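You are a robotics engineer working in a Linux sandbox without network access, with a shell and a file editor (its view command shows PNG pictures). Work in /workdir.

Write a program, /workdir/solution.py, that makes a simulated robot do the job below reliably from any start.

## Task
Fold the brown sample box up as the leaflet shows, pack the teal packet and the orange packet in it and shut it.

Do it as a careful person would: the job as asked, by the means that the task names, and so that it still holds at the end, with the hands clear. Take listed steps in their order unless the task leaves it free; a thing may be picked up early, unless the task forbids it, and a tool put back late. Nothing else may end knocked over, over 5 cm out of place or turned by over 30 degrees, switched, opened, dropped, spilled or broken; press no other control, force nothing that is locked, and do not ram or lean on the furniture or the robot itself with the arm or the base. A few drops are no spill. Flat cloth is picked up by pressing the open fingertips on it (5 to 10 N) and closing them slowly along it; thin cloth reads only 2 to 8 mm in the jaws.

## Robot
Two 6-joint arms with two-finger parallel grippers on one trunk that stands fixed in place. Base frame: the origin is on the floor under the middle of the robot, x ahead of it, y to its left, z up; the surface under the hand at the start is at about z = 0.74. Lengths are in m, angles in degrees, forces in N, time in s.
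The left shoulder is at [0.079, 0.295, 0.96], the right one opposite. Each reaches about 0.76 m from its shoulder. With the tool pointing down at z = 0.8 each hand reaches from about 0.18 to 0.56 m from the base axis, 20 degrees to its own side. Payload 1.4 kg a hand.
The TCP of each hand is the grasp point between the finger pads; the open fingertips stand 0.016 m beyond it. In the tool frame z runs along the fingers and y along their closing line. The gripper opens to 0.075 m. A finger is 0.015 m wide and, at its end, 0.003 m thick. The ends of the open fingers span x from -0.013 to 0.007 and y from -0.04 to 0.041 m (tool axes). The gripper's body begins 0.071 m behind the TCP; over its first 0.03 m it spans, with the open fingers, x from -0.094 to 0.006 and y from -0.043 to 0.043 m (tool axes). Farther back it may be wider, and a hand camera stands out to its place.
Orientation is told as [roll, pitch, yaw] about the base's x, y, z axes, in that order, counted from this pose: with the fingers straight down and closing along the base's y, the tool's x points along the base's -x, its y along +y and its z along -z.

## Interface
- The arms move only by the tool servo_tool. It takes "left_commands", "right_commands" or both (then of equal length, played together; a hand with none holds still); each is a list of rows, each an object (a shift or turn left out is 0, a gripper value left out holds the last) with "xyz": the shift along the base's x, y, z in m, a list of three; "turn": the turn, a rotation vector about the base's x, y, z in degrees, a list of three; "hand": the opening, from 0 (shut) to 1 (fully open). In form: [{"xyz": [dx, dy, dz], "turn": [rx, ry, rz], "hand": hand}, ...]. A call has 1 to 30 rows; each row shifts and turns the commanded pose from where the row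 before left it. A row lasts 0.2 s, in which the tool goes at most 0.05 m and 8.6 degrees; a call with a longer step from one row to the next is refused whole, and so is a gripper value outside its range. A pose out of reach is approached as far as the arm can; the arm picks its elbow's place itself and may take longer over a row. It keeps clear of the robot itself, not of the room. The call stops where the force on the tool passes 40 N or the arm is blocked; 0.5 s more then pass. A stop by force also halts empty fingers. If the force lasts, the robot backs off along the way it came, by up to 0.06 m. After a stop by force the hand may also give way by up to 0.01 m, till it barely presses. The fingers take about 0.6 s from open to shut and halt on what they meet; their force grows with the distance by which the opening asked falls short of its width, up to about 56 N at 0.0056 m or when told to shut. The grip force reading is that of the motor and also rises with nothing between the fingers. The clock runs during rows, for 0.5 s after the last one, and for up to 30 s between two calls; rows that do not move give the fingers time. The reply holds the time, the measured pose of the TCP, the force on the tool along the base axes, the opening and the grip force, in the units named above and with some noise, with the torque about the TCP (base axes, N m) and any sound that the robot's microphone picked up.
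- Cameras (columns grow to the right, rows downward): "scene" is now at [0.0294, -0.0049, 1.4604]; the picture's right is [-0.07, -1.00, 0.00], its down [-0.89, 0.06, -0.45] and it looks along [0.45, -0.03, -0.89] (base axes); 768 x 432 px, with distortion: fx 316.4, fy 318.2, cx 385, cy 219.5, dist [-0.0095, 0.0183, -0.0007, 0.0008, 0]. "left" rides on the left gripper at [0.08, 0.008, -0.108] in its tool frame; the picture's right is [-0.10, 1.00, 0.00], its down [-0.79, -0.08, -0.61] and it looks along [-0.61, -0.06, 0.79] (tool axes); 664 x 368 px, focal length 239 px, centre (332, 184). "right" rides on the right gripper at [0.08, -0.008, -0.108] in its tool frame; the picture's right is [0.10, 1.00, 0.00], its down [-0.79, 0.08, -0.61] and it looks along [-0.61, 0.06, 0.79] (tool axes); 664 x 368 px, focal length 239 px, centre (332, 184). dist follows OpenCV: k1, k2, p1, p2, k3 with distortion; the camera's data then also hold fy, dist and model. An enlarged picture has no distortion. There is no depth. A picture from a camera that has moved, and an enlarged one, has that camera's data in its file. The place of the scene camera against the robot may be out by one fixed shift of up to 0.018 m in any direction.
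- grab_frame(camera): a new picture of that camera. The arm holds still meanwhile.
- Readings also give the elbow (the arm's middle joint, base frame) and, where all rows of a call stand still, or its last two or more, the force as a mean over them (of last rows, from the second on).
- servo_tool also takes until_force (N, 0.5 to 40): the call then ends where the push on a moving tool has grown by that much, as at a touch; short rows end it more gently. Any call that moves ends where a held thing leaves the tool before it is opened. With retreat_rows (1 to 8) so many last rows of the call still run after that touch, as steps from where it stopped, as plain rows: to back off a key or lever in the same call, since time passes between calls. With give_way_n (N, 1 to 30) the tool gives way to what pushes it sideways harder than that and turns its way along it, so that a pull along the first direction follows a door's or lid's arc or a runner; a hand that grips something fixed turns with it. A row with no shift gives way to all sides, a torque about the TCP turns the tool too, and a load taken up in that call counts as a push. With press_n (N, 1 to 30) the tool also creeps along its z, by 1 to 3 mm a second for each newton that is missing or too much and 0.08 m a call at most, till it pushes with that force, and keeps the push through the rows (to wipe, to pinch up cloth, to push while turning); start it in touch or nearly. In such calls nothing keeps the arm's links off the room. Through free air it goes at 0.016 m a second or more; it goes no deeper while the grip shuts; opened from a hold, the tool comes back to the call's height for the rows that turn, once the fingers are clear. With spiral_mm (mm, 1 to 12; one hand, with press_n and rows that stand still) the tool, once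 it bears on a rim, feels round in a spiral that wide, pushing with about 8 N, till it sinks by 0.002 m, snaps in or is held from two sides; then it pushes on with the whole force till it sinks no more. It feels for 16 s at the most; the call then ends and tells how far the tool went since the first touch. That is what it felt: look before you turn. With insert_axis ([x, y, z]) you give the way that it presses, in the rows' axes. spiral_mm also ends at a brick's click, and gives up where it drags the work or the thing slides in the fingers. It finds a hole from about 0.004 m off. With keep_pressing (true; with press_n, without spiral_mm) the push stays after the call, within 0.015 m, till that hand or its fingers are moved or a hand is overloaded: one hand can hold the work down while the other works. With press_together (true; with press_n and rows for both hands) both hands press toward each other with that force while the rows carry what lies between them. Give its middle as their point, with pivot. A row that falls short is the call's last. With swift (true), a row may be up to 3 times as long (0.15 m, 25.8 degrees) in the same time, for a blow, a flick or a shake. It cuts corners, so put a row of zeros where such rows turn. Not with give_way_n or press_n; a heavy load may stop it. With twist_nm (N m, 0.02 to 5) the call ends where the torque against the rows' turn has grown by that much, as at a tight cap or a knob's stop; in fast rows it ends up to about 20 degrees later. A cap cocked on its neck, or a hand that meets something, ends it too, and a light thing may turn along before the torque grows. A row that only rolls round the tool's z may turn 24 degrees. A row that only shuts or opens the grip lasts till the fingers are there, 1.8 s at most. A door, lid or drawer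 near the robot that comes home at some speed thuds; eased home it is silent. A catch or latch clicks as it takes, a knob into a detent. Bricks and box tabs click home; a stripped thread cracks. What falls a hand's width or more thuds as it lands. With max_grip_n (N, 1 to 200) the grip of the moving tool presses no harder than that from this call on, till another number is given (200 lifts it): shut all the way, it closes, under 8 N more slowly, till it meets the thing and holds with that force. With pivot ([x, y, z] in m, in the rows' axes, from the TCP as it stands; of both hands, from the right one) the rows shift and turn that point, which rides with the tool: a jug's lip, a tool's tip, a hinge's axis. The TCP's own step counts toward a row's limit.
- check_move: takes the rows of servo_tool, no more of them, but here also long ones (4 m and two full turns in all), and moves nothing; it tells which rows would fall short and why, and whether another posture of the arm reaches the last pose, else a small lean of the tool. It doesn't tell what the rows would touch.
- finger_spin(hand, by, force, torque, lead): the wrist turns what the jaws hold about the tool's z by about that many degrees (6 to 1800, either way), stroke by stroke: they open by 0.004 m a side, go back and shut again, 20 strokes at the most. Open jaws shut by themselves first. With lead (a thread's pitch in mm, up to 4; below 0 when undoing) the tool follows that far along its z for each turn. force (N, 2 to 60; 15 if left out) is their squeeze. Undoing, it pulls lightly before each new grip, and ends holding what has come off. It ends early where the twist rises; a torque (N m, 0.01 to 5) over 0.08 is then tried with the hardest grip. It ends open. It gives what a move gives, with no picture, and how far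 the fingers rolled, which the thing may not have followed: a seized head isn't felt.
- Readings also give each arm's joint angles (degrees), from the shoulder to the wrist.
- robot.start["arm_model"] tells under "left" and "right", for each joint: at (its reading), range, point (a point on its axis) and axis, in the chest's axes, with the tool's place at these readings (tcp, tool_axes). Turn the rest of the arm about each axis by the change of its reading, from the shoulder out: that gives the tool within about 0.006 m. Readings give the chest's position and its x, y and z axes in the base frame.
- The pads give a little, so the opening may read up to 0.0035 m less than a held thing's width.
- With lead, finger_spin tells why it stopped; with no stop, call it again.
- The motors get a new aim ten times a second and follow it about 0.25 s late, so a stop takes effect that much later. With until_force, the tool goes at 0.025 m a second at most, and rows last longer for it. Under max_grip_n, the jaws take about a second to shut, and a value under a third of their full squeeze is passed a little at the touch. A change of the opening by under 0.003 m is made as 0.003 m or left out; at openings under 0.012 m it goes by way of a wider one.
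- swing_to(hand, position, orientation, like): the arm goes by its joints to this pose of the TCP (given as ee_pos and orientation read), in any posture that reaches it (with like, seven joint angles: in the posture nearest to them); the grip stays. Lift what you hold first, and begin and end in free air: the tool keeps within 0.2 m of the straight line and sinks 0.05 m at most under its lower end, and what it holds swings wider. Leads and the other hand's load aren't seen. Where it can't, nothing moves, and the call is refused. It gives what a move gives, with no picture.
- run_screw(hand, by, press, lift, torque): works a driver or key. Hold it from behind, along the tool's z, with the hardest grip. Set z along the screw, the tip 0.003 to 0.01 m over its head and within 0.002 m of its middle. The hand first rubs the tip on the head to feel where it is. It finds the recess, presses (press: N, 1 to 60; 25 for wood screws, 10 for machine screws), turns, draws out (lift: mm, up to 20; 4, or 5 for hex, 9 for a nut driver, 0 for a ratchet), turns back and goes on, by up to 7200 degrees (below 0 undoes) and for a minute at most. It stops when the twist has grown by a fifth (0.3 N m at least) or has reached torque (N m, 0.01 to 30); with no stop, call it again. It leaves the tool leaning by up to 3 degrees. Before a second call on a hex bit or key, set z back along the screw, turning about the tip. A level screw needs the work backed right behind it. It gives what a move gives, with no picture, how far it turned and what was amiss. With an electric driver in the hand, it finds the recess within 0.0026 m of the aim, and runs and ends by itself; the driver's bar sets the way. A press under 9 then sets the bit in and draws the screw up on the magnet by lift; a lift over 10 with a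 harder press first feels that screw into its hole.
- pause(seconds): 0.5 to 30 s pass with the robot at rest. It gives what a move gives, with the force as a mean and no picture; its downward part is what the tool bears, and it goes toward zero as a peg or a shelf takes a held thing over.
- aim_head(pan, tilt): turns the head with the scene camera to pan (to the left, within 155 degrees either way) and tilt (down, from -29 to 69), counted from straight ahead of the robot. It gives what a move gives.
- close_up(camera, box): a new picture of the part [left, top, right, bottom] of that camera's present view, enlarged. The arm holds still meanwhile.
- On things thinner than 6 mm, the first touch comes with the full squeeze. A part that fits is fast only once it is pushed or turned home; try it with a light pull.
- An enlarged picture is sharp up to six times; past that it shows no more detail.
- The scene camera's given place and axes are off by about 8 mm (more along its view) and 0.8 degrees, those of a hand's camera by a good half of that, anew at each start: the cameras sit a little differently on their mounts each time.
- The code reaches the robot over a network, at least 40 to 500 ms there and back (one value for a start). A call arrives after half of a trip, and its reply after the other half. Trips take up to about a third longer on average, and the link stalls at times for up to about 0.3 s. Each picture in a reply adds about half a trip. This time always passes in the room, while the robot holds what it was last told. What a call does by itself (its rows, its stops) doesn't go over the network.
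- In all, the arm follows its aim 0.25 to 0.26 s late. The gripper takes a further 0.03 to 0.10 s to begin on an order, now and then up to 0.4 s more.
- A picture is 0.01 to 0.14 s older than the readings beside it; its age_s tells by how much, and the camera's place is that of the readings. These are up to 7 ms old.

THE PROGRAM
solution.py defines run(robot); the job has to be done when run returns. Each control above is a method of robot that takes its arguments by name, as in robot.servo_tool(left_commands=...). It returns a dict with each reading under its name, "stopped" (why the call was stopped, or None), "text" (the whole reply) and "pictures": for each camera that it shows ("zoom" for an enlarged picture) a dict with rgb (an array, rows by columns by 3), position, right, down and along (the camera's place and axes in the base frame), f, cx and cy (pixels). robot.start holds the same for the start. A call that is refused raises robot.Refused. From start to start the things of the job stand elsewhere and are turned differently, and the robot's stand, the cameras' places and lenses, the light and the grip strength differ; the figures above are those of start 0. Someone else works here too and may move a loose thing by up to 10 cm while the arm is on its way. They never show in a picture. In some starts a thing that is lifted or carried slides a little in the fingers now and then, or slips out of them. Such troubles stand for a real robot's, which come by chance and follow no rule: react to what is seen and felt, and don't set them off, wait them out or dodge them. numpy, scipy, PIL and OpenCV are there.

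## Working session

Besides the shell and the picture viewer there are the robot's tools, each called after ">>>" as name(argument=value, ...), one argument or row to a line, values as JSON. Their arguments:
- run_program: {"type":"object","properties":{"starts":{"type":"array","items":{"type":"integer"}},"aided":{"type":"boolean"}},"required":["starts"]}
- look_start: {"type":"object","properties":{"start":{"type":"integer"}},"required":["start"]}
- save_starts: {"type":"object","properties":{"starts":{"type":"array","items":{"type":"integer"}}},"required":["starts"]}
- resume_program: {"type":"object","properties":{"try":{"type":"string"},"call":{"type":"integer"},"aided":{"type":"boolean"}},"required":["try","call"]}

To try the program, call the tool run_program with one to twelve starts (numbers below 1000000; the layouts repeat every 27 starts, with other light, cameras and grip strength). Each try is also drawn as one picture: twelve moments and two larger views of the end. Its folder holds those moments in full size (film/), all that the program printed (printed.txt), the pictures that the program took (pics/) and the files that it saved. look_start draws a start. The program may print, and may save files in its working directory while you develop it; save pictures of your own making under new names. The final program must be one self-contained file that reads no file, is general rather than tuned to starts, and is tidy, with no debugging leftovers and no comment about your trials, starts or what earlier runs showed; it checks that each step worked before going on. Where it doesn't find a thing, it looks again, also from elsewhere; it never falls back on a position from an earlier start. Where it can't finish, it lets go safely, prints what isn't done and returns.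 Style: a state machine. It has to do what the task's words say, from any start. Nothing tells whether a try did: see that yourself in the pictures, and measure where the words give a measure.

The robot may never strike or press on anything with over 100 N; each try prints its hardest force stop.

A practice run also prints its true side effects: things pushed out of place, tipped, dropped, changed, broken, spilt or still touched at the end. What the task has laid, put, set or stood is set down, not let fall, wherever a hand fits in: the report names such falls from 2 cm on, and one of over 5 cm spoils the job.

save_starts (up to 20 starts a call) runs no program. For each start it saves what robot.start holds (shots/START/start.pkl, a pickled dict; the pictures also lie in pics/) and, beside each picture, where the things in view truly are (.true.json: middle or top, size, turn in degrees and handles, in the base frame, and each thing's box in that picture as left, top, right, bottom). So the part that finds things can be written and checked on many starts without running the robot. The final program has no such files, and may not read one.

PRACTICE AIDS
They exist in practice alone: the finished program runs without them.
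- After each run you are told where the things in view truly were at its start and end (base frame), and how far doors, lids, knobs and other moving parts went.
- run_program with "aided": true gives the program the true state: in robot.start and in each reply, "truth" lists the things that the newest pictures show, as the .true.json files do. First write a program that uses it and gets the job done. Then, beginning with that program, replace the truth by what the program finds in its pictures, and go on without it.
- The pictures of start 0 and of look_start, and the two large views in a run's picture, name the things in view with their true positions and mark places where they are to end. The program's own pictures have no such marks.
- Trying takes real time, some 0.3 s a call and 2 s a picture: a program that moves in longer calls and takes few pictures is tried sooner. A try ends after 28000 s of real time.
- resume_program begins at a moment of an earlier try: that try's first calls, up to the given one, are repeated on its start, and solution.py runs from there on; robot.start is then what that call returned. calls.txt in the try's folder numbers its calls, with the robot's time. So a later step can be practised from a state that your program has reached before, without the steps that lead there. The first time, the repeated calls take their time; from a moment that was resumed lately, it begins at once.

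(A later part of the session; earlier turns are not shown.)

```bash
cd /workdir; cat src/a_head.py src/c_model.py src/f_rig.py
```

```text
import itertools
import math
import re
from collections import Counter
from contextlib import suppress

import cv2
import numpy as np
from scipy.optimize import least_squares
from scipy.spatial import ConvexHull, cKDTree
from scipy.spatial.distance import cdist
from scipy.spatial.transform import Rotation

ACROSS, ALONG, UP = np.eye(3)
TABLE = 0.74
MM = 0.001


class Trouble(Exception):
    """A step did not go as planned."""


# ---------------------------------------------------------------- geometry

def unit(v):
    v = np.asarray(v, float)
    return v / np.linalg.norm(v)


def capped(v, most):
    return v * min(1.0, most / (np.linalg.norm(v) + 1e-9))


def twist(vector):
    return cv2.Rodrigues(np.array(vector, float))[0]


def twist_of(R):
    return Rotation.from_matrix(R).as_rotvec()


def turn(axis, degrees):
    return twist(unit(axis) * np.radians(degrees))


def heading(v):
    return np.degrees(np.arctan2(v[1], v[0]))


def toward(degrees):
    return turn(UP, degrees)[:, 0]


def wrap(degrees):
    return (degrees + 180.0) % 360.0 - 180.0


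def axes(z, y):
    """Tool axes with the fingers along z, closing as nearly along y as can be."""
    z = unit(z)
    y = unit(y - z * (z @ np.asarray(y, float)))
    return np.column_stack([np.cross(y, z), y, z])


def steps(start, end, size):
    """Even steps of at most that size, with both ends."""
    return np.linspace(start, end, 1 + max(1, math.ceil(np.abs(np.subtract(end, start)).max() / size)))


class Pose:
    """A place with axes, or the rigid motion that leads there."""

    def __init__(self, p=(0, 0, 0), R=np.eye(3)):
        self.p, self.R = np.array(p, float), np.array(R, float)

    @classmethod
    def about(cls, point, axis, degrees):
        R = turn(axis, degrees)
        return cls(point - R @ point, R)

    def __call__(self, points):
        return np.asarray(points) @ self.R.T + self.p

    def __matmul__(self, other):
        return Pose(self(other.p), self.R @ other.R)

    def __add__(self, shift):
        return Pose(self.p + shift, self.R)

    def inverse(self):
        return Pose(-self.p @ self.R, self.R.T)

    def back(self, distance):
        return self + -distance * self.R[:, 2]

    def apart(self, other):
        """Distance (m) and angle (degrees) to another pose."""
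        cosine = ((self.R * other.R).sum() - 1) / 2
        return np.linalg.norm(self.p - other.p), math.degrees(math.acos(min(1.0, max(-1.0, cosine))))

    def line_to(self, other, size=8 * MM):
        """Poses along the straight way to another, without this one."""
        distance, angle = self.apart(other)
        spin = twist_of(other.R @ self.R.T)
        return [Pose(self.p + (other.p - self.p) * t, twist(spin * t) @ self.R)
                for t in steps(0, 1, 1 / max(distance / size, angle / 4, 1))[1:]]

# ---------------------------------------------------------------- the carton

HALF = 1.5 * MM


class Panel:
    """One flat part of the blank. Its outline (mm) starts and ends at its hinge."""

    def __init__(self, parent, outward, outline):
        self.parent = parent
        self.outline = np.array([[x, y, 0.0] for x, y in outline]) * MM
        self.pivot = (self.outline[0] + self.outline[-1]) / 2
        self.outward = np.array([*outward, 0.0])
        self.axis = np.cross(self.outward, UP)
        hull = cv2.convexHull(np.float32(outline))[:, 0] * MM
        along = np.roll(hull, -1, 0) - hull
        self.normals = along[:, ::-1] * [1, -1] / np.linalg.norm(along, axis=1)[:, None]
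        self.offsets = (self.normals * hull).sum(1)
        low, high = self.outline.min(0), self.outline.max(0)
        grid = np.array([[x, y, 0.0] for x in steps(low[0], high[0], 7 * MM) for y in steps(low[1], high[1], 7 * MM)])
        rim = [steps(a, b, 5 * MM) for a, b in zip(self.outline, self.outline[1:])]
        self.dots = np.vstack([grid[self.covers(grid, -MM)], *rim])

    def covers(self, flat, rim=0.0):
        return (flat[:, :2] @ self.normals.T - self.offsets).max(1) < rim


def blank():
    """The blank with x to its right, y toward the lid and the middle of the base at the origin."""
    def even(half):
        return half + [(-x, y) for x, y in half[::-1]]

    panels = {"base": Panel(None, (0, 0), even([(71.5, -61.5), (71.5, 61.5)]))}
    for s, tag in ((1, "+"), (-1, "-")):
        def sided(points):
            return [(s * x, y) for x, y in points]

        side = "side" + tag
        panels[side] = Panel("base", (s, 0), sided([(71.5, -58.3), (118.5, -58.3), (118.5, 58.3), (71.5, 58.3)]))
        panels["front ear" + tag] = Panel(side, (0, -1), sided(
            [(74.1, -58.3), (74.1, -117.6), (106.5, -117.6), (116.8, -98), (116.8, -58.3)]))
        panels["back ear" + tag] = Panel(side, (0, 1), sided(
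            [(74.1, 58.3), (74.1, 114), (106.8, 114), (116.8, 94), (116.8, 58.3)]))
    panels["front"] = Panel("base", (0, -1), even([(72.6, -61.5), (72.6, -109.6)]))
    panels["top"] = Panel("front", (0, -1), even([(68.3, -109.6), (68.3, -116.5)]))
    panels["inner"] = Panel("top", (0, -1), even(
        [(65.3, -116.5), (65.3, -161.5), (56, -161.5), (54, -164.5), (23.5, -164.5), (21.5, -161.5)]))
    panels["back"] = Panel("base", (0, 1), even([(71.1, 61.5), (71.1, 109.6)]))
    panels["lid"] = Panel("back", (0, 1), even([(67.2, 109.6), (67.2, 222.7)]))
    panels["flap"] = Panel("lid", (0, 1), even([(61.5, 222.7), (50.6, 262.3)]))
    for s, tag in ((1, "+"), (-1, "-")):
        panels["wing" + tag] = Panel("lid", (s, 0), [(s * x, y) for x, y in [
            (67.2, 115.8), (74.2, 117.4), (83.2, 123.4), (93.3, 136.4), (106.5, 160.5), (106.5, 200.7), (67.2, 216)]])
    return panels


PANELS = blank()
NAMES = list(PANELS)
HINGES = NAMES[1:]
SIDES, WINGS = ["side+", "side-"], ["wing+", "wing-"]
EARS = ["back ear-", "back ear+", "front ear-", "front ear+"]
SLOTS = [np.array([[s * 20.7, -57, 0], [s * 57, -57, 0], [s * 57, -52.4, 0], [s * 20.7, -52.4, 0]]) * MM
         for s in (1, -1)]


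def carried_by(name):
    """The panel and all that hangs on it."""
    found = [name]
    for other in NAMES:
        if PANELS[other].parent in found:
            found.append(other)
    return found


class Carton:
    """Where the base lies and how far (degrees) each crease is folded."""

    def __init__(self, pose, angles=None):
        self.pose = pose
        self.angles = {**dict.fromkeys(HINGES, 0.0), **(angles or {})}
        self.frames = {"base": pose}
        for name in HINGES:
            panel = PANELS[name]
            self.frames[name] = self.frames[panel.parent] @ Pose.about(panel.pivot, panel.axis, self.angles[name])

    @classmethod
    def lying(cls, x, y, yaw, angles=None):
        return cls(Pose([x, y, TABLE + HALF], turn(UP, yaw)), angles)

    @property
    def yaw(self):
        return heading(self.pose.R[:, 0])

    @property
    def tilt(self):
        return math.degrees(math.acos(min(1.0, self.pose.R[2, 2])))

    @property
    def gape(self):
        """How far (degrees) the lid stands above the level of the base."""
        return 180 - self.angles["back"] - self.angles["lid"]

    def bent(self, angles):
        return Carton(self.pose, {**self.angles, **angles})

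    def moved(self, motion):
        return Carton(motion @ self.pose, self.angles)

    def at(self, x, y, z=0.0):
        return self.on("base", x, y, z)

    def on(self, name, x, y, z=0.0):
        """The place in the room of a point (mm) given on the flat blank."""
        return self.frames[name](np.array([x, y, z]) * MM)

    def hinge(self, name):
        """The middle and the axis of a crease in the room."""
        return self.frames[name](PANELS[name].pivot), self.frames[name].R @ PANELS[name].axis

    def corners(self, names=NAMES):
        return np.vstack([self.frames[n](PANELS[n].outline) for n in names])

    def dots(self, names=NAMES):
        return np.vstack([self.frames[n](PANELS[n].dots) for n in names])

    def pitched(self, y, degrees):
        """Tipped about the line across the blank at y (mm); above 0 the front rises."""
        return self.moved(Pose.about(self.at(0, y), -self.pose.R[:, 0], degrees))

    def laid(self):
        return Carton.lying(*self.pose.p[:2], self.yaw, self.angles)

    def resting(self, tipped):
        """On the table with its back crease where it is: on its base, or tipped onto its back wall."""
        flat = self.laid()
        flat = flat.moved(Pose((self.at(0, 61.5) - flat.at(0, 61.5)) * [1, 1, 0]))
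        return flat.pitched(61.5, self.angles["back"]) if tipped else flat


def between(start, end, share=1.0, size=20.0):
    """Cartons along the way from one to another, some millimetres or degrees apart."""
    spin = twist_of(end.pose.R @ start.pose.R.T)
    a, b = (np.array(list(carton.angles.values())) for carton in (start, end))
    distance, angle = start.pose.apart(end.pose)
    span = max(distance / MM / 2, angle, np.abs(b - a).max(), 1.0)
    return [Carton(Pose(start.pose.p + (end.pose.p - start.pose.p) * t, twist(spin * t) @ start.pose.R),
                   dict(zip(HINGES, a + (b - a) * t))) for t in steps(0, share, size / span)]


def through(cartons, size=20.0):
    return cartons[:1] + [c for a, b in zip(cartons, cartons[1:]) for c in between(a, b, size=size)[1:]]


# ---------------------------------------------------------------- keeping clear

TRUNK = np.array([[x, y, z] for x in (-0.1, 0.145) for y in (-0.36, 0.36) for z in (0.86, 0.9)])
TRUNK_FRONT = 0.165
ROOMY = 0.02
ELBOW_ROOM = 0.012
NOTHING = np.zeros((0, 3))


class Obstacles:
    """The table, the robot's trunk, a cloud of points on the things and one on the other arm."""

    def __init__(self, corner, points=NOTHING, rival=NOTHING):
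        self.corner, self.points, self.rival = corner, points, rival

    def plus(self, *clouds):
        return Obstacles(self.corner, np.vstack([self.points, *clouds]), self.rival)

    def beside(self, arm, postures, opening):
        """With that arm in each of these postures."""
        bodies = [body for joints in postures for body in arm.bodies(joints, opening)]
        return Obstacles(self.corner, self.points, np.vstack([self.rival, *bodies]))

    def above_table(self, points):
        return np.max([points[:, 2] - TABLE, self.corner[0] - points[:, 0], self.corner[1] - points[:, 1]], axis=0)

    def gaps(self, arm, joints, opening):
        """How far the fingers, and the rest of the arm, keep clear."""
        pose, links = arm.pose_of(joints), arm.links(joints)
        skin = hand_skin(pose, opening)
        fixed = np.minimum(self.above_table(skin), skin[:, 0] - TRUNK_FRONT)
        count = 2 * len(FINGER_SKIN)
        beyond = np.minimum(self.above_table(links), (links - TRUNK[-1])[:, ::2].max(1)) - LINK_RADII
        found = [(fixed[:count].min(), min(fixed[count:].min(), beyond.min()))]
        for points, room in ((self.points, 0.0), (self.rival, ELBOW_ROOM)):
            fingers, body = hand_gaps(pose, opening, points)
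            found.append((fingers - room, min(body, (cdist(points, links) - LINK_RADII).min(initial=1.0)) - room))
        return np.min(found, axis=0)

    def gap(self, arm, joints, opening):
        return min(self.gaps(arm, joints, opening))


def route(arm, goal, obstacles, opening):
    """A path of joints from where the arm is to the goal that keeps clear of the obstacles."""
    ends = [(arm.pose_of(q), obstacles.gap(arm, q, opening)) for q in (arm.wanted, goal)]
    rng = np.random.default_rng(0)

    def clear(joints, care):
        pose = arm.pose_of(joints)
        needed = min(care * ROOMY, *(gap - 2 * MM + care * 0.15 * max(0.0, pose.apart(end)[0] - 0.01) for end, gap in ends))
        return obstacles.gap(arm, joints, opening) > needed

    def above(pose, joints, daring):
        lifted = arm.joints_for(pose.back(rng.uniform(0, 0.08)) + UP * rng.uniform(0, 0.14)
                                + rng.normal(0, 0.08 * daring, 3))
        if spare(lifted) < 2:
            lifted = joints - [0, rng.uniform(4, 25), 0, 0, 0, 0]
        return bounded(lifted + rng.normal(0, 8 * daring, 6))

    found = []
    for attempt in range(1500):
        stations = [arm.wanted, goal]
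        if attempt:
            stations[1:1] = [above(pose, q, min(1.0, attempt / 200)) for (pose, _), q in zip(ends, stations)]
        if attempt > 30 and attempt % 2:
            stations.insert(2, bounded((stations[1] + stations[2]) / 2 + rng.normal([0, -20, 0, 0, 0, 0], 15)))
        path = np.vstack([steps(a, b, 1.5)[1:] for a, b in zip(stations, stations[1:])])
        if all(clear(q, np.interp(attempt, [400, 1200], [1.0, 0.4])) for q in rng.permutation(path)):
            found.append(path)
        if found and (not attempt or attempt > 400 or len(found) == 3):
            break
    if not found:
        raise Trouble(f"no free way for the {arm.name} arm")
    return min(found, key=len)


# ---------------------------------------------------------------- driving the robot

STILL = {"xyz": [0, 0, 0], "turn": [0, 0, 0]}


class Rig:
    """The robot with its two arms and three cameras, in true coordinates."""

    def __init__(self, robot):
        self.robot = robot
        self.left, self.right = self.arms = Arm("left", robot.start), Arm("right", robot.start)
        self.head_mount = Pose()
        self.greys = {}
        self.clicks = 0

    def other(self, arm):
        return self.left if arm is self.right else self.right

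    def call(self, name, **arguments):
        try:
            reply = getattr(self.robot, name)(**arguments)
        except self.robot.Refused as refusal:
            raise Trouble(f"{name} was refused: {refusal}") from None
        if "left_ee_pos" in reply:
            for arm in self.arms:
                arm.take(reply)
        self.clicks += sum(line.count("click") for line in reply["text"].splitlines() if line.startswith("heard"))
        return reply

    def play(self, rows, **options):
        """Run each arm's rows together."""
        patience = 10
        while any(rows.values()):
            count = min(30, max(map(len, rows.values())))
            reply = self.call("servo_tool", **options,
                              **{arm.name + "_commands": (own + [STILL] * count)[:count] for arm, own in rows.items()})
            if reply["stopped"]:
                rows = self.after_stop(rows, reply["stopped"], patience)
            elif "out of reach" in reply["text"]:
                rows = self.after_shortfall(rows, reply["text"], patience)
            else:
                rows = {arm: own[count:] for arm, own in rows.items()}
                continue
            patience -= 1

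    def after_stop(self, rows, why, patience):
        """The rows that go on, if all that happened is that card which was only being pushed left the fingers."""
        left = re.search(r"row (\d+) \((\w+) hand\): the held thing left", why)
        if left and patience and not getattr(self, left[2]).holds:
            return {arm: arm.rows_back(rows.get(arm, [])[int(left[1]) - 1:]) for arm in self.arms}
        for arm in self.arms:
            if arm in rows:
                arm.forget_aim()
            else:
                self.call("servo_tool", **{arm.name + "_commands": arm.rows_back([])})
        raise Trouble(f"a move was cut short ({why})")

    def after_shortfall(self, rows, text, patience):
        """The rows that go on, if a row was only just out of reach."""
        shorts = re.findall(r"(left|right) hand out of reach.*?row (\d+).*?short by ([\d.]+) m and ([\d.]+) degrees", text)
        done = min((int(row) for _, row, _, _ in shorts), default=30)
        rows, slight = {arm: own[done:] for arm, own in rows.items()}, bool(shorts and patience)
        for name, _, distance, angle in shorts:
            arm = getattr(self, name)
            arm.fall_short(rows.get(arm, []), float(distance), float(angle))
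            slight &= float(distance) < 0.012 and float(angle) < 6
        if slight:
            return rows
        for arm, rest in rows.items():
            arm.aim, arm.wanted = arm.aim_before(rest), arm.joints
        raise Trouble("a move led out of reach")

    def drive(self, paths, pace=1.0, openings=None):
        """Lead each arm along its path of joints, all ending together; pace 1 is about 0.15 m a second."""
        paths = {arm: np.vstack([arm.wanted, path]) for arm, path in paths.items()}
        lengths = {}
        for arm, path in paths.items():
            poses = [arm.pose_of(q) for q in path]
            strides = np.array([a.apart(b) for a, b in zip(poses, poses[1:])]) / [0.03, 6.0]
            strides = np.maximum(strides.max(1), np.abs(np.diff(path, axis=0)).max(1) / 7)
            lengths[arm] = np.cumsum([0, *(strides + 1e-6)])
        count = math.ceil(max(length[-1] for length in lengths.values()) / pace)
        rows = {}
        for arm, path in paths.items():
            marks = np.linspace(0, lengths[arm][-1], count + 1)[1:]
            stations = np.column_stack([np.interp(marks, lengths[arm], joint) for joint in path.T])
            rows[arm] = [row for q in stations for row in arm.rows_to(q)]
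            if openings and openings.get(arm, arm.opening) != arm.opening:
                widths = steps(arm.opening, openings[arm], 6 * MM)
                for row, width in zip(np.linspace(0, len(rows[arm]) - 1, len(widths)).astype(int), widths):
                    rows[arm][row]["hand"] = width / WIDE
                arm.opening = openings[arm]
        self.play(rows)

    def follow(self, arm, poses, pace=0.5):
        """Lead the tool in straight lines through the poses."""
        self.drive({arm: arm.path_through(poses)}, pace)

    def together(self, keys, pace=0.25):
        """Lead each tool straight to its pose and opening."""
        self.drive({arm: arm.path_through([pose]) for arm, (pose, _) in keys.items()}, pace,
                   {arm: opening for arm, (_, opening) in keys.items()})

    def settle(self, arm, within=1.0 * MM):
        """Take out what the arm, in free air, has fallen short of its goal."""
        for tolerance in [within] * 4 + [within + 2 * MM] * 4:
            distance, angle = arm.pose.apart(arm.goal)
            if distance < tolerance and angle < 700 * tolerance:
                break
            arm.learn_lag()
            self.play({arm: arm.rows_to(arm.wanted)})

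    def insist(self, arm, poses, ways=np.eye(3), most=0.03, within=2.5 * MM):
        """Get through the poses against what resists in these directions, aiming at most so far beyond them."""
        lead, ways = np.zeros(3), np.array(ways)
        for pose in poses:
            for _ in range(4):
                self.drive({arm: arm.path_through([pose + lead], most + 0.015)}, 0.3)
                short, before = ways @ (pose.p - arm.pose.p) @ ways, lead
                lead = capped(lead + capped(1.2 * short, 0.012), most)
                if np.linalg.norm(short) < within or np.linalg.norm(lead - before) < 2 * MM:
                    break

    def bear_down(self, arm, force):
        """Press straight down with fingertips that touch, aiming each joint ahead by what it gives under that force."""
        levers = np.degrees(arm.play_of(arm.pose([0, 0, TIP]))[2])
        self.drive({arm: [bounded(arm.joints - np.degrees(force * levers / STIFFNESS))]}, 0.15)

    def grip(self, arm, opening, **options):
        arm.opening, arm.holds = opening, False
        self.play({arm: [{**STILL, "hand": opening / WIDE}, STILL]}, **options)

    def hold(self, arm, force, width, tolerance):
        """Shut the fingers; tells whether they now hold something of that width."""
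        self.grip(arm, 0.0, max_grip_n=force)
        arm.holds = abs(arm.width - width) < tolerance
        return arm.holds

    def squeeze(self, arm, opening, force):
        """Close the fingers on something that gives, till they have come to rest."""
        self.grip(arm, opening, max_grip_n=force)
        for _ in range(6):
            before = arm.width
            self.wait(1)
            if before - arm.width < 0.3 * MM:
                break

    def wait(self, seconds):
        for part in np.diff(steps(0, seconds, 30)):
            self.call("pause", seconds=float(part))

    def swing(self, arm, joints):
        """Go by the robot's own joint move, which also sets what the motors are told."""
        pose = arm.chain(joints)[3]
        orientation = Rotation.from_matrix(pose.R @ np.diag([-1.0, 1.0, -1.0])).as_euler("xyz", degrees=True)
        self.call("swing_to", hand=arm.name, position=pose.p.tolist(), orientation=orientation.tolist())
        arm.aim, arm.wanted, arm.way = pose, joints, np.zeros(6)

    def view(self, camera, box=None):
        """A new picture with its camera put in its true place."""
        if box is None:
            picture = self.call("grab_frame", camera=camera)["pictures"][camera]
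        else:
            picture = self.call("close_up", camera=camera, box=[int(v) for v in box])["pictures"]["zoom"]
        view = View(picture, self.greys.get(camera, (0.0, 0.05)))
        self.greys.setdefault(camera, view.grey)
        view.arm = next((arm for arm in self.arms if arm.name == camera), None)
        view.given = view.arm.read.inverse() @ view.camera if view.arm else view.camera
        view.joints = view.arm.joints if view.arm else None
        view.place(self.camera_of(view))
        if view.arm:
            view.play = view.arm.play_of(view.position)
        own = len(FINGER) * 2 + 1
        view.hide_behind([TRUNK] + [body for arm in self.arms
                                    for body in arm.bodies(arm.joints, arm.width)[:own if arm is view.arm else None]])
        return view

    def camera_of(self, view):
        if view.arm is None:
            return view.given @ self.head_mount
        return view.arm.pose_of(view.joints) @ view.given @ view.arm.mount


class Calibration:
    """Finds the errors of the joints' readings and of the cameras' mounts from views of the blank lying still."""

    ARM_DOUBT = [1.0, 2.0, 2.0, 3.0, 3.0, 3.0] + [0.004] * 3 + [0.01] * 3
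    DOUBT = np.array(2 * ARM_DOUBT + [0.009] * 3 + [0.012] * 3 + [0.05, 0.05, 10.0])
    SLACK = np.diag([0.7 * MM] * 3 + [0.003] * 3) ** 2

    def __init__(self, rig, carton):
        self.rig, self.first, self.carton = rig, carton, carton
        self.state = np.zeros(len(self.DOUBT))
        self.sightings = {}
        self.put(self.state)

    def put(self, state):
        values = state * self.DOUBT
        for arm, own in zip(self.rig.arms, (values[:12], values[12:24])):
            arm.errors, arm.mount = own[:6], Pose(own[6:9], twist(own[9:]))
        self.rig.head_mount = Pose(values[24:27], twist(values[27:30]))
        return Pose(self.first.pose.p + [*values[30:32], 0], turn(UP, values[32]) @ self.first.pose.R)

    def misfit(self, state):
        blank, misses = self.put(state), []
        for view, (camera, seen, weight) in self.sightings.items():
            expected = camera @ self.rig.camera_of(view).inverse() @ blank
            miss = weight @ np.concatenate([expected.p - seen.p, cv2.Rodrigues(expected.R @ seen.R.T)[0][:, 0]])
            misses.append(miss / (1 + miss @ miss / 40) ** 0.35)
        return np.concatenate([state, *misses])

    def sight(self, view, reaches):
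        """Fit the blank in one view; tells whether it was found there."""
        view.place(self.rig.camera_of(view))
        fit = max((Fit(self.carton, [view], {"shift": 0.02, "turn": 5}, r) for r in (reaches, (4, 3, 2, 1.5, 1.5))),
                  key=lambda fit: fit.match)
        self.sightings.pop(view, None)
        if fit.match > 0.2 and fit.count > 25:
            weight = np.linalg.cholesky(np.linalg.inv(fit.covariance[:6, :6] + self.SLACK)).T
            self.sightings[view] = view.camera, fit.carton.pose, weight
        return view in self.sightings

    def solve(self):
        self.state = least_squares(self.misfit, self.state, method="lm", xtol=1e-4, ftol=1e-5).x
        self.carton = Carton(self.put(self.state))
```

```bash
cd /workdir; cat src/g_plan.py src/h_work.py
```

```text
# ---------------------------------------------------------------- choosing grips

PINCHED = 3 * MM
AJAR = 34 * MM
RUN_UP = 0.045
HOVER = 12
FEASIBLE = 0.15


class Pinch:
    """The fingers on both faces of a panel, with their tips out (mm) from its crease and along it from its middle.

    They point at the crease but for the lean (degrees); flip tells which way round the hand is.
    """

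    def __init__(self, arm, name, out, along, lean, flip):
        panel = PANELS[name]
        self.arm, self.name, self.choice = arm, name, (out, int(along), int(lean), flip)
        pointing = panel.axis * math.sin(math.radians(lean)) - panel.outward * math.cos(math.radians(lean))
        self.local = tips_at(panel.pivot + (panel.outward * out + panel.axis * along) * MM, axes(pointing, flip * UP))

    def on(self, carton):
        return carton.frames[self.name] @ self.local

    def entry(self, standing, first):
        """The pose for the first carton, shifted so that the panel, as it stands, lies midway between the fingers."""
        pose = self.on(first)
        return pose + pose.R[:, 1] * (pose.R[:, 1] @ (self.on(standing).p - pose.p))

    def sweep(self, standing, plan):
        """The joints by which the arm takes this pinch and leads the carton through the plan."""
        poses = [self.entry(standing, plan[0]).back(RUN_UP)] + [self.on(carton) for carton in through(plan, 25)]
        return [joints for joints in map(self.arm.joints_for, poses) if joints is not None]

    def clear_of(self, carton):
        """The points of the carton that these fingers must not touch."""
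        flat = [n for n in carried_by(self.name) if n == self.name or abs(carton.angles[n]) < 12]
        return carton.dots([n for n in NAMES if n not in flat])


def pinches(arm, name, outs, alongs, leans):
    return [Pinch(arm, name, *choice) for choice in itertools.product(outs, alongs, leans, (1, -1))]


class Stroke:
    """A way for the fingertips over a thing.

    Each key holds their x, y and z (mm) in its frame, their tilt about its x (degrees) and their opening (mm).
    """

    def __init__(self, arm, keys, R):
        self.arm, self.keys, self.R = arm, keys, R

    def on(self, frame):
        return [(frame @ tips_at(np.array([x, y, z]) * MM, turn(ACROSS, tilt) @ self.R), opening * MM)
                for x, y, z, tilt, opening in self.keys]

    def sweep(self, frame):
        return [self.arm.joints_for(pose) for pose, _ in self.on(frame)[::1 + len(self.keys) // 8]]

    def rate(self, frame, obstacles, floor=0.0):
        return ease(self.arm, [(pose, opening, obstacles) for pose, opening in self.on(frame)], floor)


def strokes(arms, keys, leans=(0, -15, 15, -30, 30)):
    """The stroke with the fingers closing along the thing's y, by either hand, either way round and leaning sideways."""
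    return [Stroke(arm, keys, turn(ALONG, lean) @ axes(-UP, flip * ALONG))
            for lean in leans for arm in arms for flip in (1, -1)]


def downward(leans):
    """Tool axes all round that lean so many degrees from straight down."""
    return [turn(toward(way), lean) @ axes(-UP, toward(spin))
            for lean in leans for way in range(0, 360 if lean else 1, 45) for spin in range(0, 360, 45)]


def pins(arms, spots, leans=(0, 15, 28)):
    """The ways down onto one of the spots (mm) with shut fingers, and up again."""
    return [Stroke(arm, [(x, y, z + HOVER, 0, 0), (x, y, z + 30, 0, 0)], R)
            for R in downward(leans) for arm in arms for x, y, z in spots]


def ease(arm, stages, floor=-9.0):
    """How safely (1 or more is ample, 0 is at a limit) the arm passes stages of pose, opening and obstacles.

    The rating is given up once it falls under the floor.
    """
    score, path = 2.0, []
    for pose, _, _ in stages:
        path.append(arm.joints_for(pose))
        score = min(score, spare(path[-1]) / 8)
        if score <= floor:
            return score
    for joints, (_, opening, obstacles) in zip(path, stages):
        fingers, body = obstacles.gaps(arm, joints, opening)
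        score = min(score, (fingers - HALF) / 0.004, (body - HALF) / 0.012, arm.trust(joints))
        if score <= floor:
            break
    return score


def easiest(options, rate, enough=1.2):
    """The first option rated as enough, or else the best one, with its rating."""
    best, top = None, -1.0
    for option in options:
        score = rate(option, top)
        if score > top:
            best, top = option, score
            if top >= enough:
                break
    return best, top


def feasible(rated, purpose):
    """The option, provided that its rating will do."""
    option, score = rated
    if score < FEASIBLE:
        raise Trouble(f"there is no way to {purpose}")
    return option


def best_pinch(options, cartons, obstacles, standing=None, enough=1.2):
    """The easiest pinch that leads the carton through these states, after being taken on the standing one."""
    cartons = through(cartons, 9)
    checked = [*cartons[-1:0:-3], cartons[0]]
    during = [obstacles.plus(options[0].clear_of(carton)) for carton in checked]
    before = standing and obstacles.plus(standing.dots())
    released = cartons[-1].bent({options[0].name: min(cartons[-1].angles[options[0].name], 100)})

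    def rate(pinch, floor):
        score = min(2.0, 0.5 + spare(pinch.arm.joints_for(pinch.on(released).back(RUN_UP))) / 8)
        for carton in checked + cartons:
            score = min(score, spare(pinch.arm.joints_for(pinch.on(carton))) / 8)
            if score <= floor:
                return score
        stages = [(pinch.on(carton), PINCHED, rest) for carton, rest in zip(checked, during)]
        if standing:
            entry = pinch.entry(standing, cartons[0])
            stages += [(entry.back(way), AJAR, before) for way in (0, RUN_UP / 2, RUN_UP)]
        return min(score, ease(pinch.arm, stages, floor))

    return easiest(options, rate, enough)


def best_stroke(options, frame, obstacles, enough=1.2):
    return easiest(options, lambda stroke, floor: stroke.rate(frame, obstacles, floor), enough)


def best_helper(helps, arm, postures, opening, frame, around):
    """The easiest stroke for the other hand while this arm is in these postures."""
    return best_stroke([stroke for stroke in helps if stroke.arm is not arm], frame, around.beside(arm, postures, opening))


def best_team(leads, helps, frame, around, spared=(NOTHING, NOTHING), also=lambda lead: 2.0):
    """The easiest two strokes for the two hands at once, each clear of its own points, and their rating."""
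    helpers = {}

    def rate(stroke, floor):
        score = stroke.rate(frame, around.plus(spared[0]), floor)
        if score > max(floor, 0.0):
            helpers[stroke], room = best_helper(helps, stroke.arm, stroke.sweep(frame), stroke.keys[0][4] * MM,
                                                frame, around.plus(spared[1]))
            score = min(score, room)
        return min(score, also(stroke)) if score > max(floor, 0.0) else score

    lead, score = easiest(leads, rate, 0.9)
    return (lead, helpers.get(lead)), score


# ---------------------------------------------------------------- skills

CAMERA_IN_TOOL = np.array([0.08, 0.0, -0.108])
SIGHT_IN_TOOL = unit([-0.3, 0.0, 0.95])
PARKED = np.array([45.0, 10.0, 95.0, 74.0, 0.0, 5.0])
LEAN_ON = 8 * MM
PRESS_ON = 14 * MM
BEAR_DOWN = 26 * MM
GENTLY = 0.12
SLIP = 1.1
RECOGNISED = 0.27
TABLE_TOP = [[x, y, TABLE] for x in (0.22, 0.75) for y in (-0.15, 0.42)]
LID_PARTS = carried_by("back")
SPRUNG_OPEN, SHUT = {"back": 46, "lid": 39, "flap": 56}, {"back": 88, "lid": 88, "flap": 90}
SQUARE_FIRST = [0, -15, 15, -30, 30, -45, 45]
KEPT_SHARE = [0, 15, 60], [0.5, 0.565, 0.6]


class Bench:
    """What is known of the table and the things on it, and the skills that work with them."""

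    def __init__(self, robot):
        self.rig = Rig(robot)
        self.left, self.right = self.rig.arms
        self.rng = np.random.default_rng(0)
        self.carton = None
        self.corner = (0.0, -1.0)
        self.things = np.zeros((0, 3))
        self.packets = {}
        self.packed = {}
        self.held = {}
        self.load = None
        self.unsure = {}
        self.overview = None

    @property
    def locked(self):
        """Whether both tabs of the front wall have been heard to click home."""
        return self.rig.clicks >= 2

    def surroundings(self, arm=None, but=None):
        """All but the carton and the packet named; the other arm counts if this one is given."""
        clouds = [pose(PACKET_DOTS) for colour, pose in self.packets.items() if colour != but]
        found = Obstacles(self.corner, self.things).plus(*clouds)
        other = self.rig.other(arm)
        return found.beside(other, [other.joints], other.width) if arm else found

    def obstacles(self, arm):
        return self.surroundings(arm).plus(self.carton.dots())

    def travel(self, arm, goal, opening=None, obstacles=None):
        """Go through free air to a pose or to joints."""
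        arm.drifted(np.zeros(6))
        joints = arm.joints_for(goal) if isinstance(goal, Pose) else goal
        if spare(joints) < 0:
            raise Trouble(f"the {arm.name} arm cannot reach there")
        opening = arm.opening if opening is None else opening
        path = route(arm, joints, obstacles or self.obstacles(arm), max(opening, arm.opening))
        self.rig.drive({arm: path}, openings={arm: opening})

    def park(self, arm):
        self.travel(arm, PARKED * [arm.side, 1, 1, 1, 1, arm.side], WIDE)

    def lookouts(self, arm, target, obstacles, gap, count, far=0.27):
        """Joints from which the hand's camera has the target in plain sight."""
        found = []
        for _ in range(200 * count):
            R = axes(turn(toward(self.rng.uniform(0, 360)), self.rng.uniform(0, 60)) @ -UP,
                     toward(self.rng.uniform(0, 360)))
            joints = arm.joints_for(Pose(target - R @ (SIGHT_IN_TOOL * self.rng.uniform(0.18, far) + CAMERA_IN_TOOL), R))
            if spare(joints) > 6 and (R @ SIGHT_IN_TOOL)[2] < -0.55 and obstacles.gap(arm, joints, WIDE) > gap:
                found.append(joints)
                if len(found) == count:
                    break
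        return found

    def stand_by(self, arm):
        """Take the hand to its own side of the carton, where its camera looks at it."""
        middle = self.carton.at(0, 0, 25)
        options = self.lookouts(arm, middle, self.obstacles(arm), 0.03, 60, far=0.33)

        def cost(joints):
            beside = (arm.side * (hand_skin(arm.pose_of(joints), WIDE) - middle)[:, 1]).min()
            return 3000 * max(0.0, 0.12 - beside) + np.abs(joints - arm.wanted).max()

        if options:
            self.travel(arm, min(options, key=cost), WIDE)
        else:
            self.park(arm)

    def close_view(self, points):
        """An enlarged picture of these points from the scene camera."""
        pixels = self.overview.project(points)[0]
        middle, size = (pixels.max(0) + pixels.min(0)) / 2, self.overview.size
        half = min(max(((np.ptp(pixels, axis=0) + 30) / size).max(), 0.2), 1.0) * size / 2
        middle = np.clip(middle, half, size - half)
        return self.rig.view("scene", [*(middle - half), *(middle + half)])

    def look(self, **doubt):
        """Measure the carton anew, and with it how far the hands are off and where nearby packets lie."""
        views = [self.close_view(self.carton.corners())] + [self.rig.view(arm.name) for arm in self.rig.arms]
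        fit = self.measure(views, doubt)
        if fit.match < RECOGNISED:
            raise Trouble("the carton does not look as it should")
        self.carton, self.unsure = fit.carton, {}
        for arm, drift in zip(self.rig.arms, fit.drifts[1:]):
            arm.drifted(drift)
        self.packets = {colour: find_packet(views[0], colour) or pose for colour, pose in self.packets.items()}

    def measure(self, views, doubt):
        """The best fit of the carton, which may have tipped onto its back wall or off it unless it is held."""
        if any(self.held.values()) and self.carton.tilt > 5:
            return measured(self.carton, views, {"shift": 0.012, "turn": 5, **doubt})
        creeping = {name: 1.2 for name in (("back", "lid") if self.locked else SIDES) if self.carton.angles[name] > 20}
        guesses = [self.carton] if self.held else self.postures()
        return max((measured(guess, views, {**creeping, **doubt} if guess.tilt < 5 else {**doubt, "back": 0})
                    for guess in guesses), key=lambda fit: fit.evidence)

    def postures(self):
        """The ways in which the carton can rest by itself."""
        if self.carton.angles["back"] > 70:
            return [self.carton.laid().bent(angles) for angles in (SHUT if self.carton.gape > 16 else {}, SPRUNG_OPEN)]
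        return [self.carton.resting(tipped) for tipped in {False, self.carton.angles["back"] > 20}]

    def confirm(self, **doubt):
        """A last look from close by; returns the small motion by which the carton lies off where it was thought."""
        expected = self.carton
        self.look(**doubt)
        distance, angle = self.carton.pose.apart(expected.pose)
        if distance > 0.025 or angle > 12:
            raise Trouble("the carton has moved")
        return self.carton.laid().pose @ expected.laid().pose.inverse()

    def search(self, near):
        """Views in which to seek a thing that was last known there: from the head, then from the hands."""
        for arm in self.rig.arms:
            self.park(arm)
        yield self.close_view([near + 0.17 * toward(way) for way in range(0, 360, 90)])
        yield self.close_view(TABLE_TOP)
        for spot in [near, self.carton.at(0, 0), *(self.carton.at(*170 * toward(way)) for way in range(0, 360, 60))]:
            for arm in self.rig.arms:
                for joints in self.lookouts(arm, spot, self.obstacles(arm), 0.03, 1, far=0.35):
                    self.travel(arm, joints)
                    yield self.rig.view(arm.name)
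                    self.park(arm)

    def make_way(self, arm, postures):
        """Take the other hand, if it is idle, out of the way of these postures."""
        other = self.rig.other(arm)
        swept = Obstacles(self.corner).beside(arm, postures, AJAR)
        if other not in self.held and swept.gap(other, other.joints, other.width) < 0.05:
            self.park(other)

    def take(self, pinch, plan):
        """Close the fingers on the panel, after a last look; returns the plan fitted to where the carton lies."""
        arm = pinch.arm
        self.make_way(arm, pinch.sweep(self.carton, plan))
        self.travel(arm, pinch.entry(self.carton, plan[0]).back(RUN_UP), AJAR)
        motion = self.confirm(**{pinch.name: 3})
        plan = [carton.moved(motion) for carton in plan]
        pose = pinch.entry(self.carton, plan[0])
        self.rig.follow(arm, [pose.back(RUN_UP)])
        self.rig.settle(arm, 2 * MM)
        self.rig.follow(arm, [pose])
        self.rig.settle(arm)
        self.held[arm] = pinch
        if not self.rig.hold(arm, 200, PINCHED, 2 * MM):
            raise Trouble(f"the {arm.name} fingers did not close on the {pinch.name}")
        self.carton = plan[0]
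        return plan

    def grasp(self, options, plan):
        """Take the pinch, out of these, that best leads the carton through the plan."""
        rated = best_pinch(options, plan, self.surroundings(), self.carton)
        return self.take(feasible(rated, f"pinch the {options[0].name}"), plan)

    def lead(self, arm, *cartons, press=LEAN_ON, pace=0.6):
        """Bring the carton by the pinched panel through these states, leaning on the table."""
        states = through([self.carton, *cartons], 8)
        poses = [self.held[arm].on(carton) + -press * UP for carton in states]
        try:
            self.rig.follow(arm, poses, pace)
        except Trouble:
            self.carton = states[np.argmin([np.dot(pose.apart(arm.pose), [500, 1]) for pose in poses])]
            raise
        self.carton = states[-1]

    def let_go(self, *arms, opening=AJAR):
        for arm in arms:
            if arm in self.held:
                if self.held.pop(arm):
                    self.rig.grip(arm, opening)
                self.withdraw(arm, -arm.goal.R[:, 2] * RUN_UP)

    def withdraw(self, arm, shift):
        """Move the tool that way from where it is, bending aside where the arm does not reach."""
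        here = Pose(arm.pose.p, arm.goal.R)
        ends = [Pose(here.p + shift + aside * 0.4 * np.linalg.norm(shift) * way, turn(way, aside * angle) @ here.R)
                for aside in (0, 0.5, 1) for angle in (0, 15) for way in BALL if way @ shift > -MM]
        end, _ = easiest(ends, lambda pose, _: spare(arm.joints_for(pose)), 3.0)
        self.rig.follow(arm, [end or here])

    def overbend(self, arm, plan, most, dwell, press=LEAN_ON):
        """Hold the pinched panel well past its place, as far as there is room, so that it springs back to there."""
        pinch, last = self.held[arm], plan[-1]
        for angle in np.arange(last.angles[pinch.name], most + 1, 2):
            if best_pinch([pinch], [plan[-1], last.bent({pinch.name: angle})], self.surroundings(arm))[1] < 0.05:
                break
            last = last.bent({pinch.name: angle})
        self.unsure = {pinch.name: 40}
        self.lead(arm, *plan[1:], last, press=press)
        if dwell:
            self.rig.wait(dwell)
        rest = last.angles[pinch.name] * np.interp(dwell, *KEPT_SHARE)
        self.lead(arm, last.bent({pinch.name: rest + 11}), press=press)
        self.lead(arm, self.carton.laid(), press=0)
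        self.let_go(arm)
        self.carton = self.carton.bent({pinch.name: rest})
        self.stand_by(arm)
        self.look(**{pinch.name: 8})

    def wall_pinches(self, arm, name):
        """Pinches on a side wall that keep above the packets, and above the table where the wall leans far out."""
        out = 29 if self.packed or self.carton.angles[name] < 45 else 23
        return pinches(arm, name, [out], [0, -25, 25], SQUARE_FIRST)

    def carry(self, goal, suits=lambda carton: False):
        """Bring the carton by a side wall to that place, or to one that suits, with as many grips as it takes."""
        walls = [self.wall_pinches(arm, name) for arm in (self.right, self.left) for name in SIDES
                 if self.carton.angles[name] > 30]
        for _ in range(6):
            ways = [(options, between(self.carton, Carton(goal.pose, self.carton.angles), share))
                    for share in (1.0, 0.7, 0.4, 0.2) for options in walls]
            way, score = easiest(ways, lambda way, _: best_pinch(*way, self.surroundings(), self.carton, 0.6)[1], 0.6)
            if score < FEASIBLE:
                spots = [(x, y, 19.5 if self.packed else 1.5) for x in (0, -30, 30) for y in (0, -25, 25)]
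                self.drag(self.rig.arms, spots, capped((goal.pose.p - self.carton.pose.p) * [1, 1, 0], 0.07))
            else:
                arm = way[0][0].arm
                self.lead(arm, *self.grasp(*way)[1:], press=2 * MM)
                self.let_go(arm)
                self.look()
            distance, angle = self.carton.pose.apart(goal.pose)
            if distance < 0.025 and angle < 8 or suits(self.carton):
                return
        raise Trouble("the carton could not be brought into place")

    def best_place(self, rate, yaws):
        """The nearest place on the table where the carton is rated well even if it lies a little askew."""
        rest = cKDTree(self.surroundings().points)

        def rating(place, floor):
            score = (place.dots().mean(0)[:2] - self.corner - 0.02).min() / 0.02
            if score > floor:
                swept = np.vstack([carton.dots()[::3] for carton in between(self.carton, place, size=15)[1:]])
                score = min(score, rest.query(swept, distance_upper_bound=0.05)[0].min() / 0.02)
            for askew in (-3, 3):
                if score > max(floor, 0.0):
                    score = min(score, rate(place.moved(Pose.about(place.pose.p, UP, askew))))
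            return score

        yaws = [yaw for yaw in yaws if abs(yaw + 140 - wrap(self.carton.yaw + 140)) < 172]
        stations = itertools.product((0.38, 0.42, 0.46), self.corner[1] + steps(0.08, 0.28, 0.041), yaws)
        places = sorted((Carton.lying(*place, self.carton.angles) for place in stations),
                        key=lambda place: np.dot(place.pose.apart(self.carton.pose), [500, 1]))
        return easiest(places, rating, 0.8)

    def arrange(self, rate, yaws=range(-210, -59, 15)):
        """Bring the carton to where the next step is rated well enough; tells whether it lies so now."""
        for wanted in (0.65, 0.4, FEASIBLE):
            here = rate(self.carton)
            if here >= wanted:
                return True
            place, score = self.best_place(rate, yaws)
            if score > max(here + 0.1, FEASIBLE):
                self.carry(place, lambda carton: rate(carton) >= wanted)
        return rate(self.carton) >= FEASIBLE

    def prepare(self, ways, **where):
        """Arrange the carton for one of the ways, each some pinches and what gives their plan, and take hold.

        Returns the arm and the plan.
        """
        def best(carton):
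            return easiest(ways, lambda way, _: best_pinch(way[0], way[1](carton), self.surroundings(), carton, 0.9)[1], 0.9)

        self.arrange(lambda carton: best(carton)[1], **where)
        options, plan_for = feasible(best(self.carton), f"pinch the {ways[0][0][0].name}")
        return options[0].arm, self.grasp(options, plan_for(self.carton))

    def team_up(self, team, **where):
        """Arrange the carton for the two strokes that team picks on it, and return them."""
        self.arrange(lambda carton: team(carton)[1], **where)
        return feasible(team(self.carton), "bring both hands to the carton")

    def begin(self, stroke, frame):
        """Bring the hand to the start of a stroke."""
        self.make_way(stroke.arm, stroke.sweep(frame))
        self.travel(stroke.arm, *stroke.on(frame)[0])
        self.held[stroke.arm] = None

    def pin(self, stroke, frame, press=PRESS_ON):
        """From the start of a pin's stroke, press on the thing."""
        arm, (pose, _) = stroke.arm, stroke.on(frame)[0]
        self.rig.follow(arm, [pose])
        self.rig.settle(arm, 2 * MM)
        self.rig.follow(arm, [pose + -(HOVER * MM + press) * UP], GENTLY)

    def slide(self, arms, frame, spots, shift, around, own=NOTHING, press=PRESS_ON):
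        """Push a thing, with its own points, along the table under the fingertips of an arm, which is returned."""
        ends = [(frame + way, around.plus(own + way)) for way in (0 * shift, shift)]
        rated = easiest(pins(arms, spots, (0, 15, 28, 42, 55)), lambda pin, floor: min(pin.rate(*end, floor) for end in ends))
        stroke = feasible(rated, "slide a thing that has to be moved")
        self.begin(stroke, frame)
        self.pin(stroke, frame, press)
        self.rig.follow(stroke.arm, [stroke.arm.goal + SLIP * shift], 0.3)
        self.let_go(stroke.arm)
        return stroke.arm

    def drag(self, arms, spots, shift):
        """Slide the carton under fingertips on one of these spots (mm) of its base."""
        before = self.carton
        arm = self.slide(arms, before.pose, spots, shift, self.surroundings(), before.dots())
        self.carton = before.moved(Pose(0.85 * shift))
        self.stand_by(arm)
        self.look()
```

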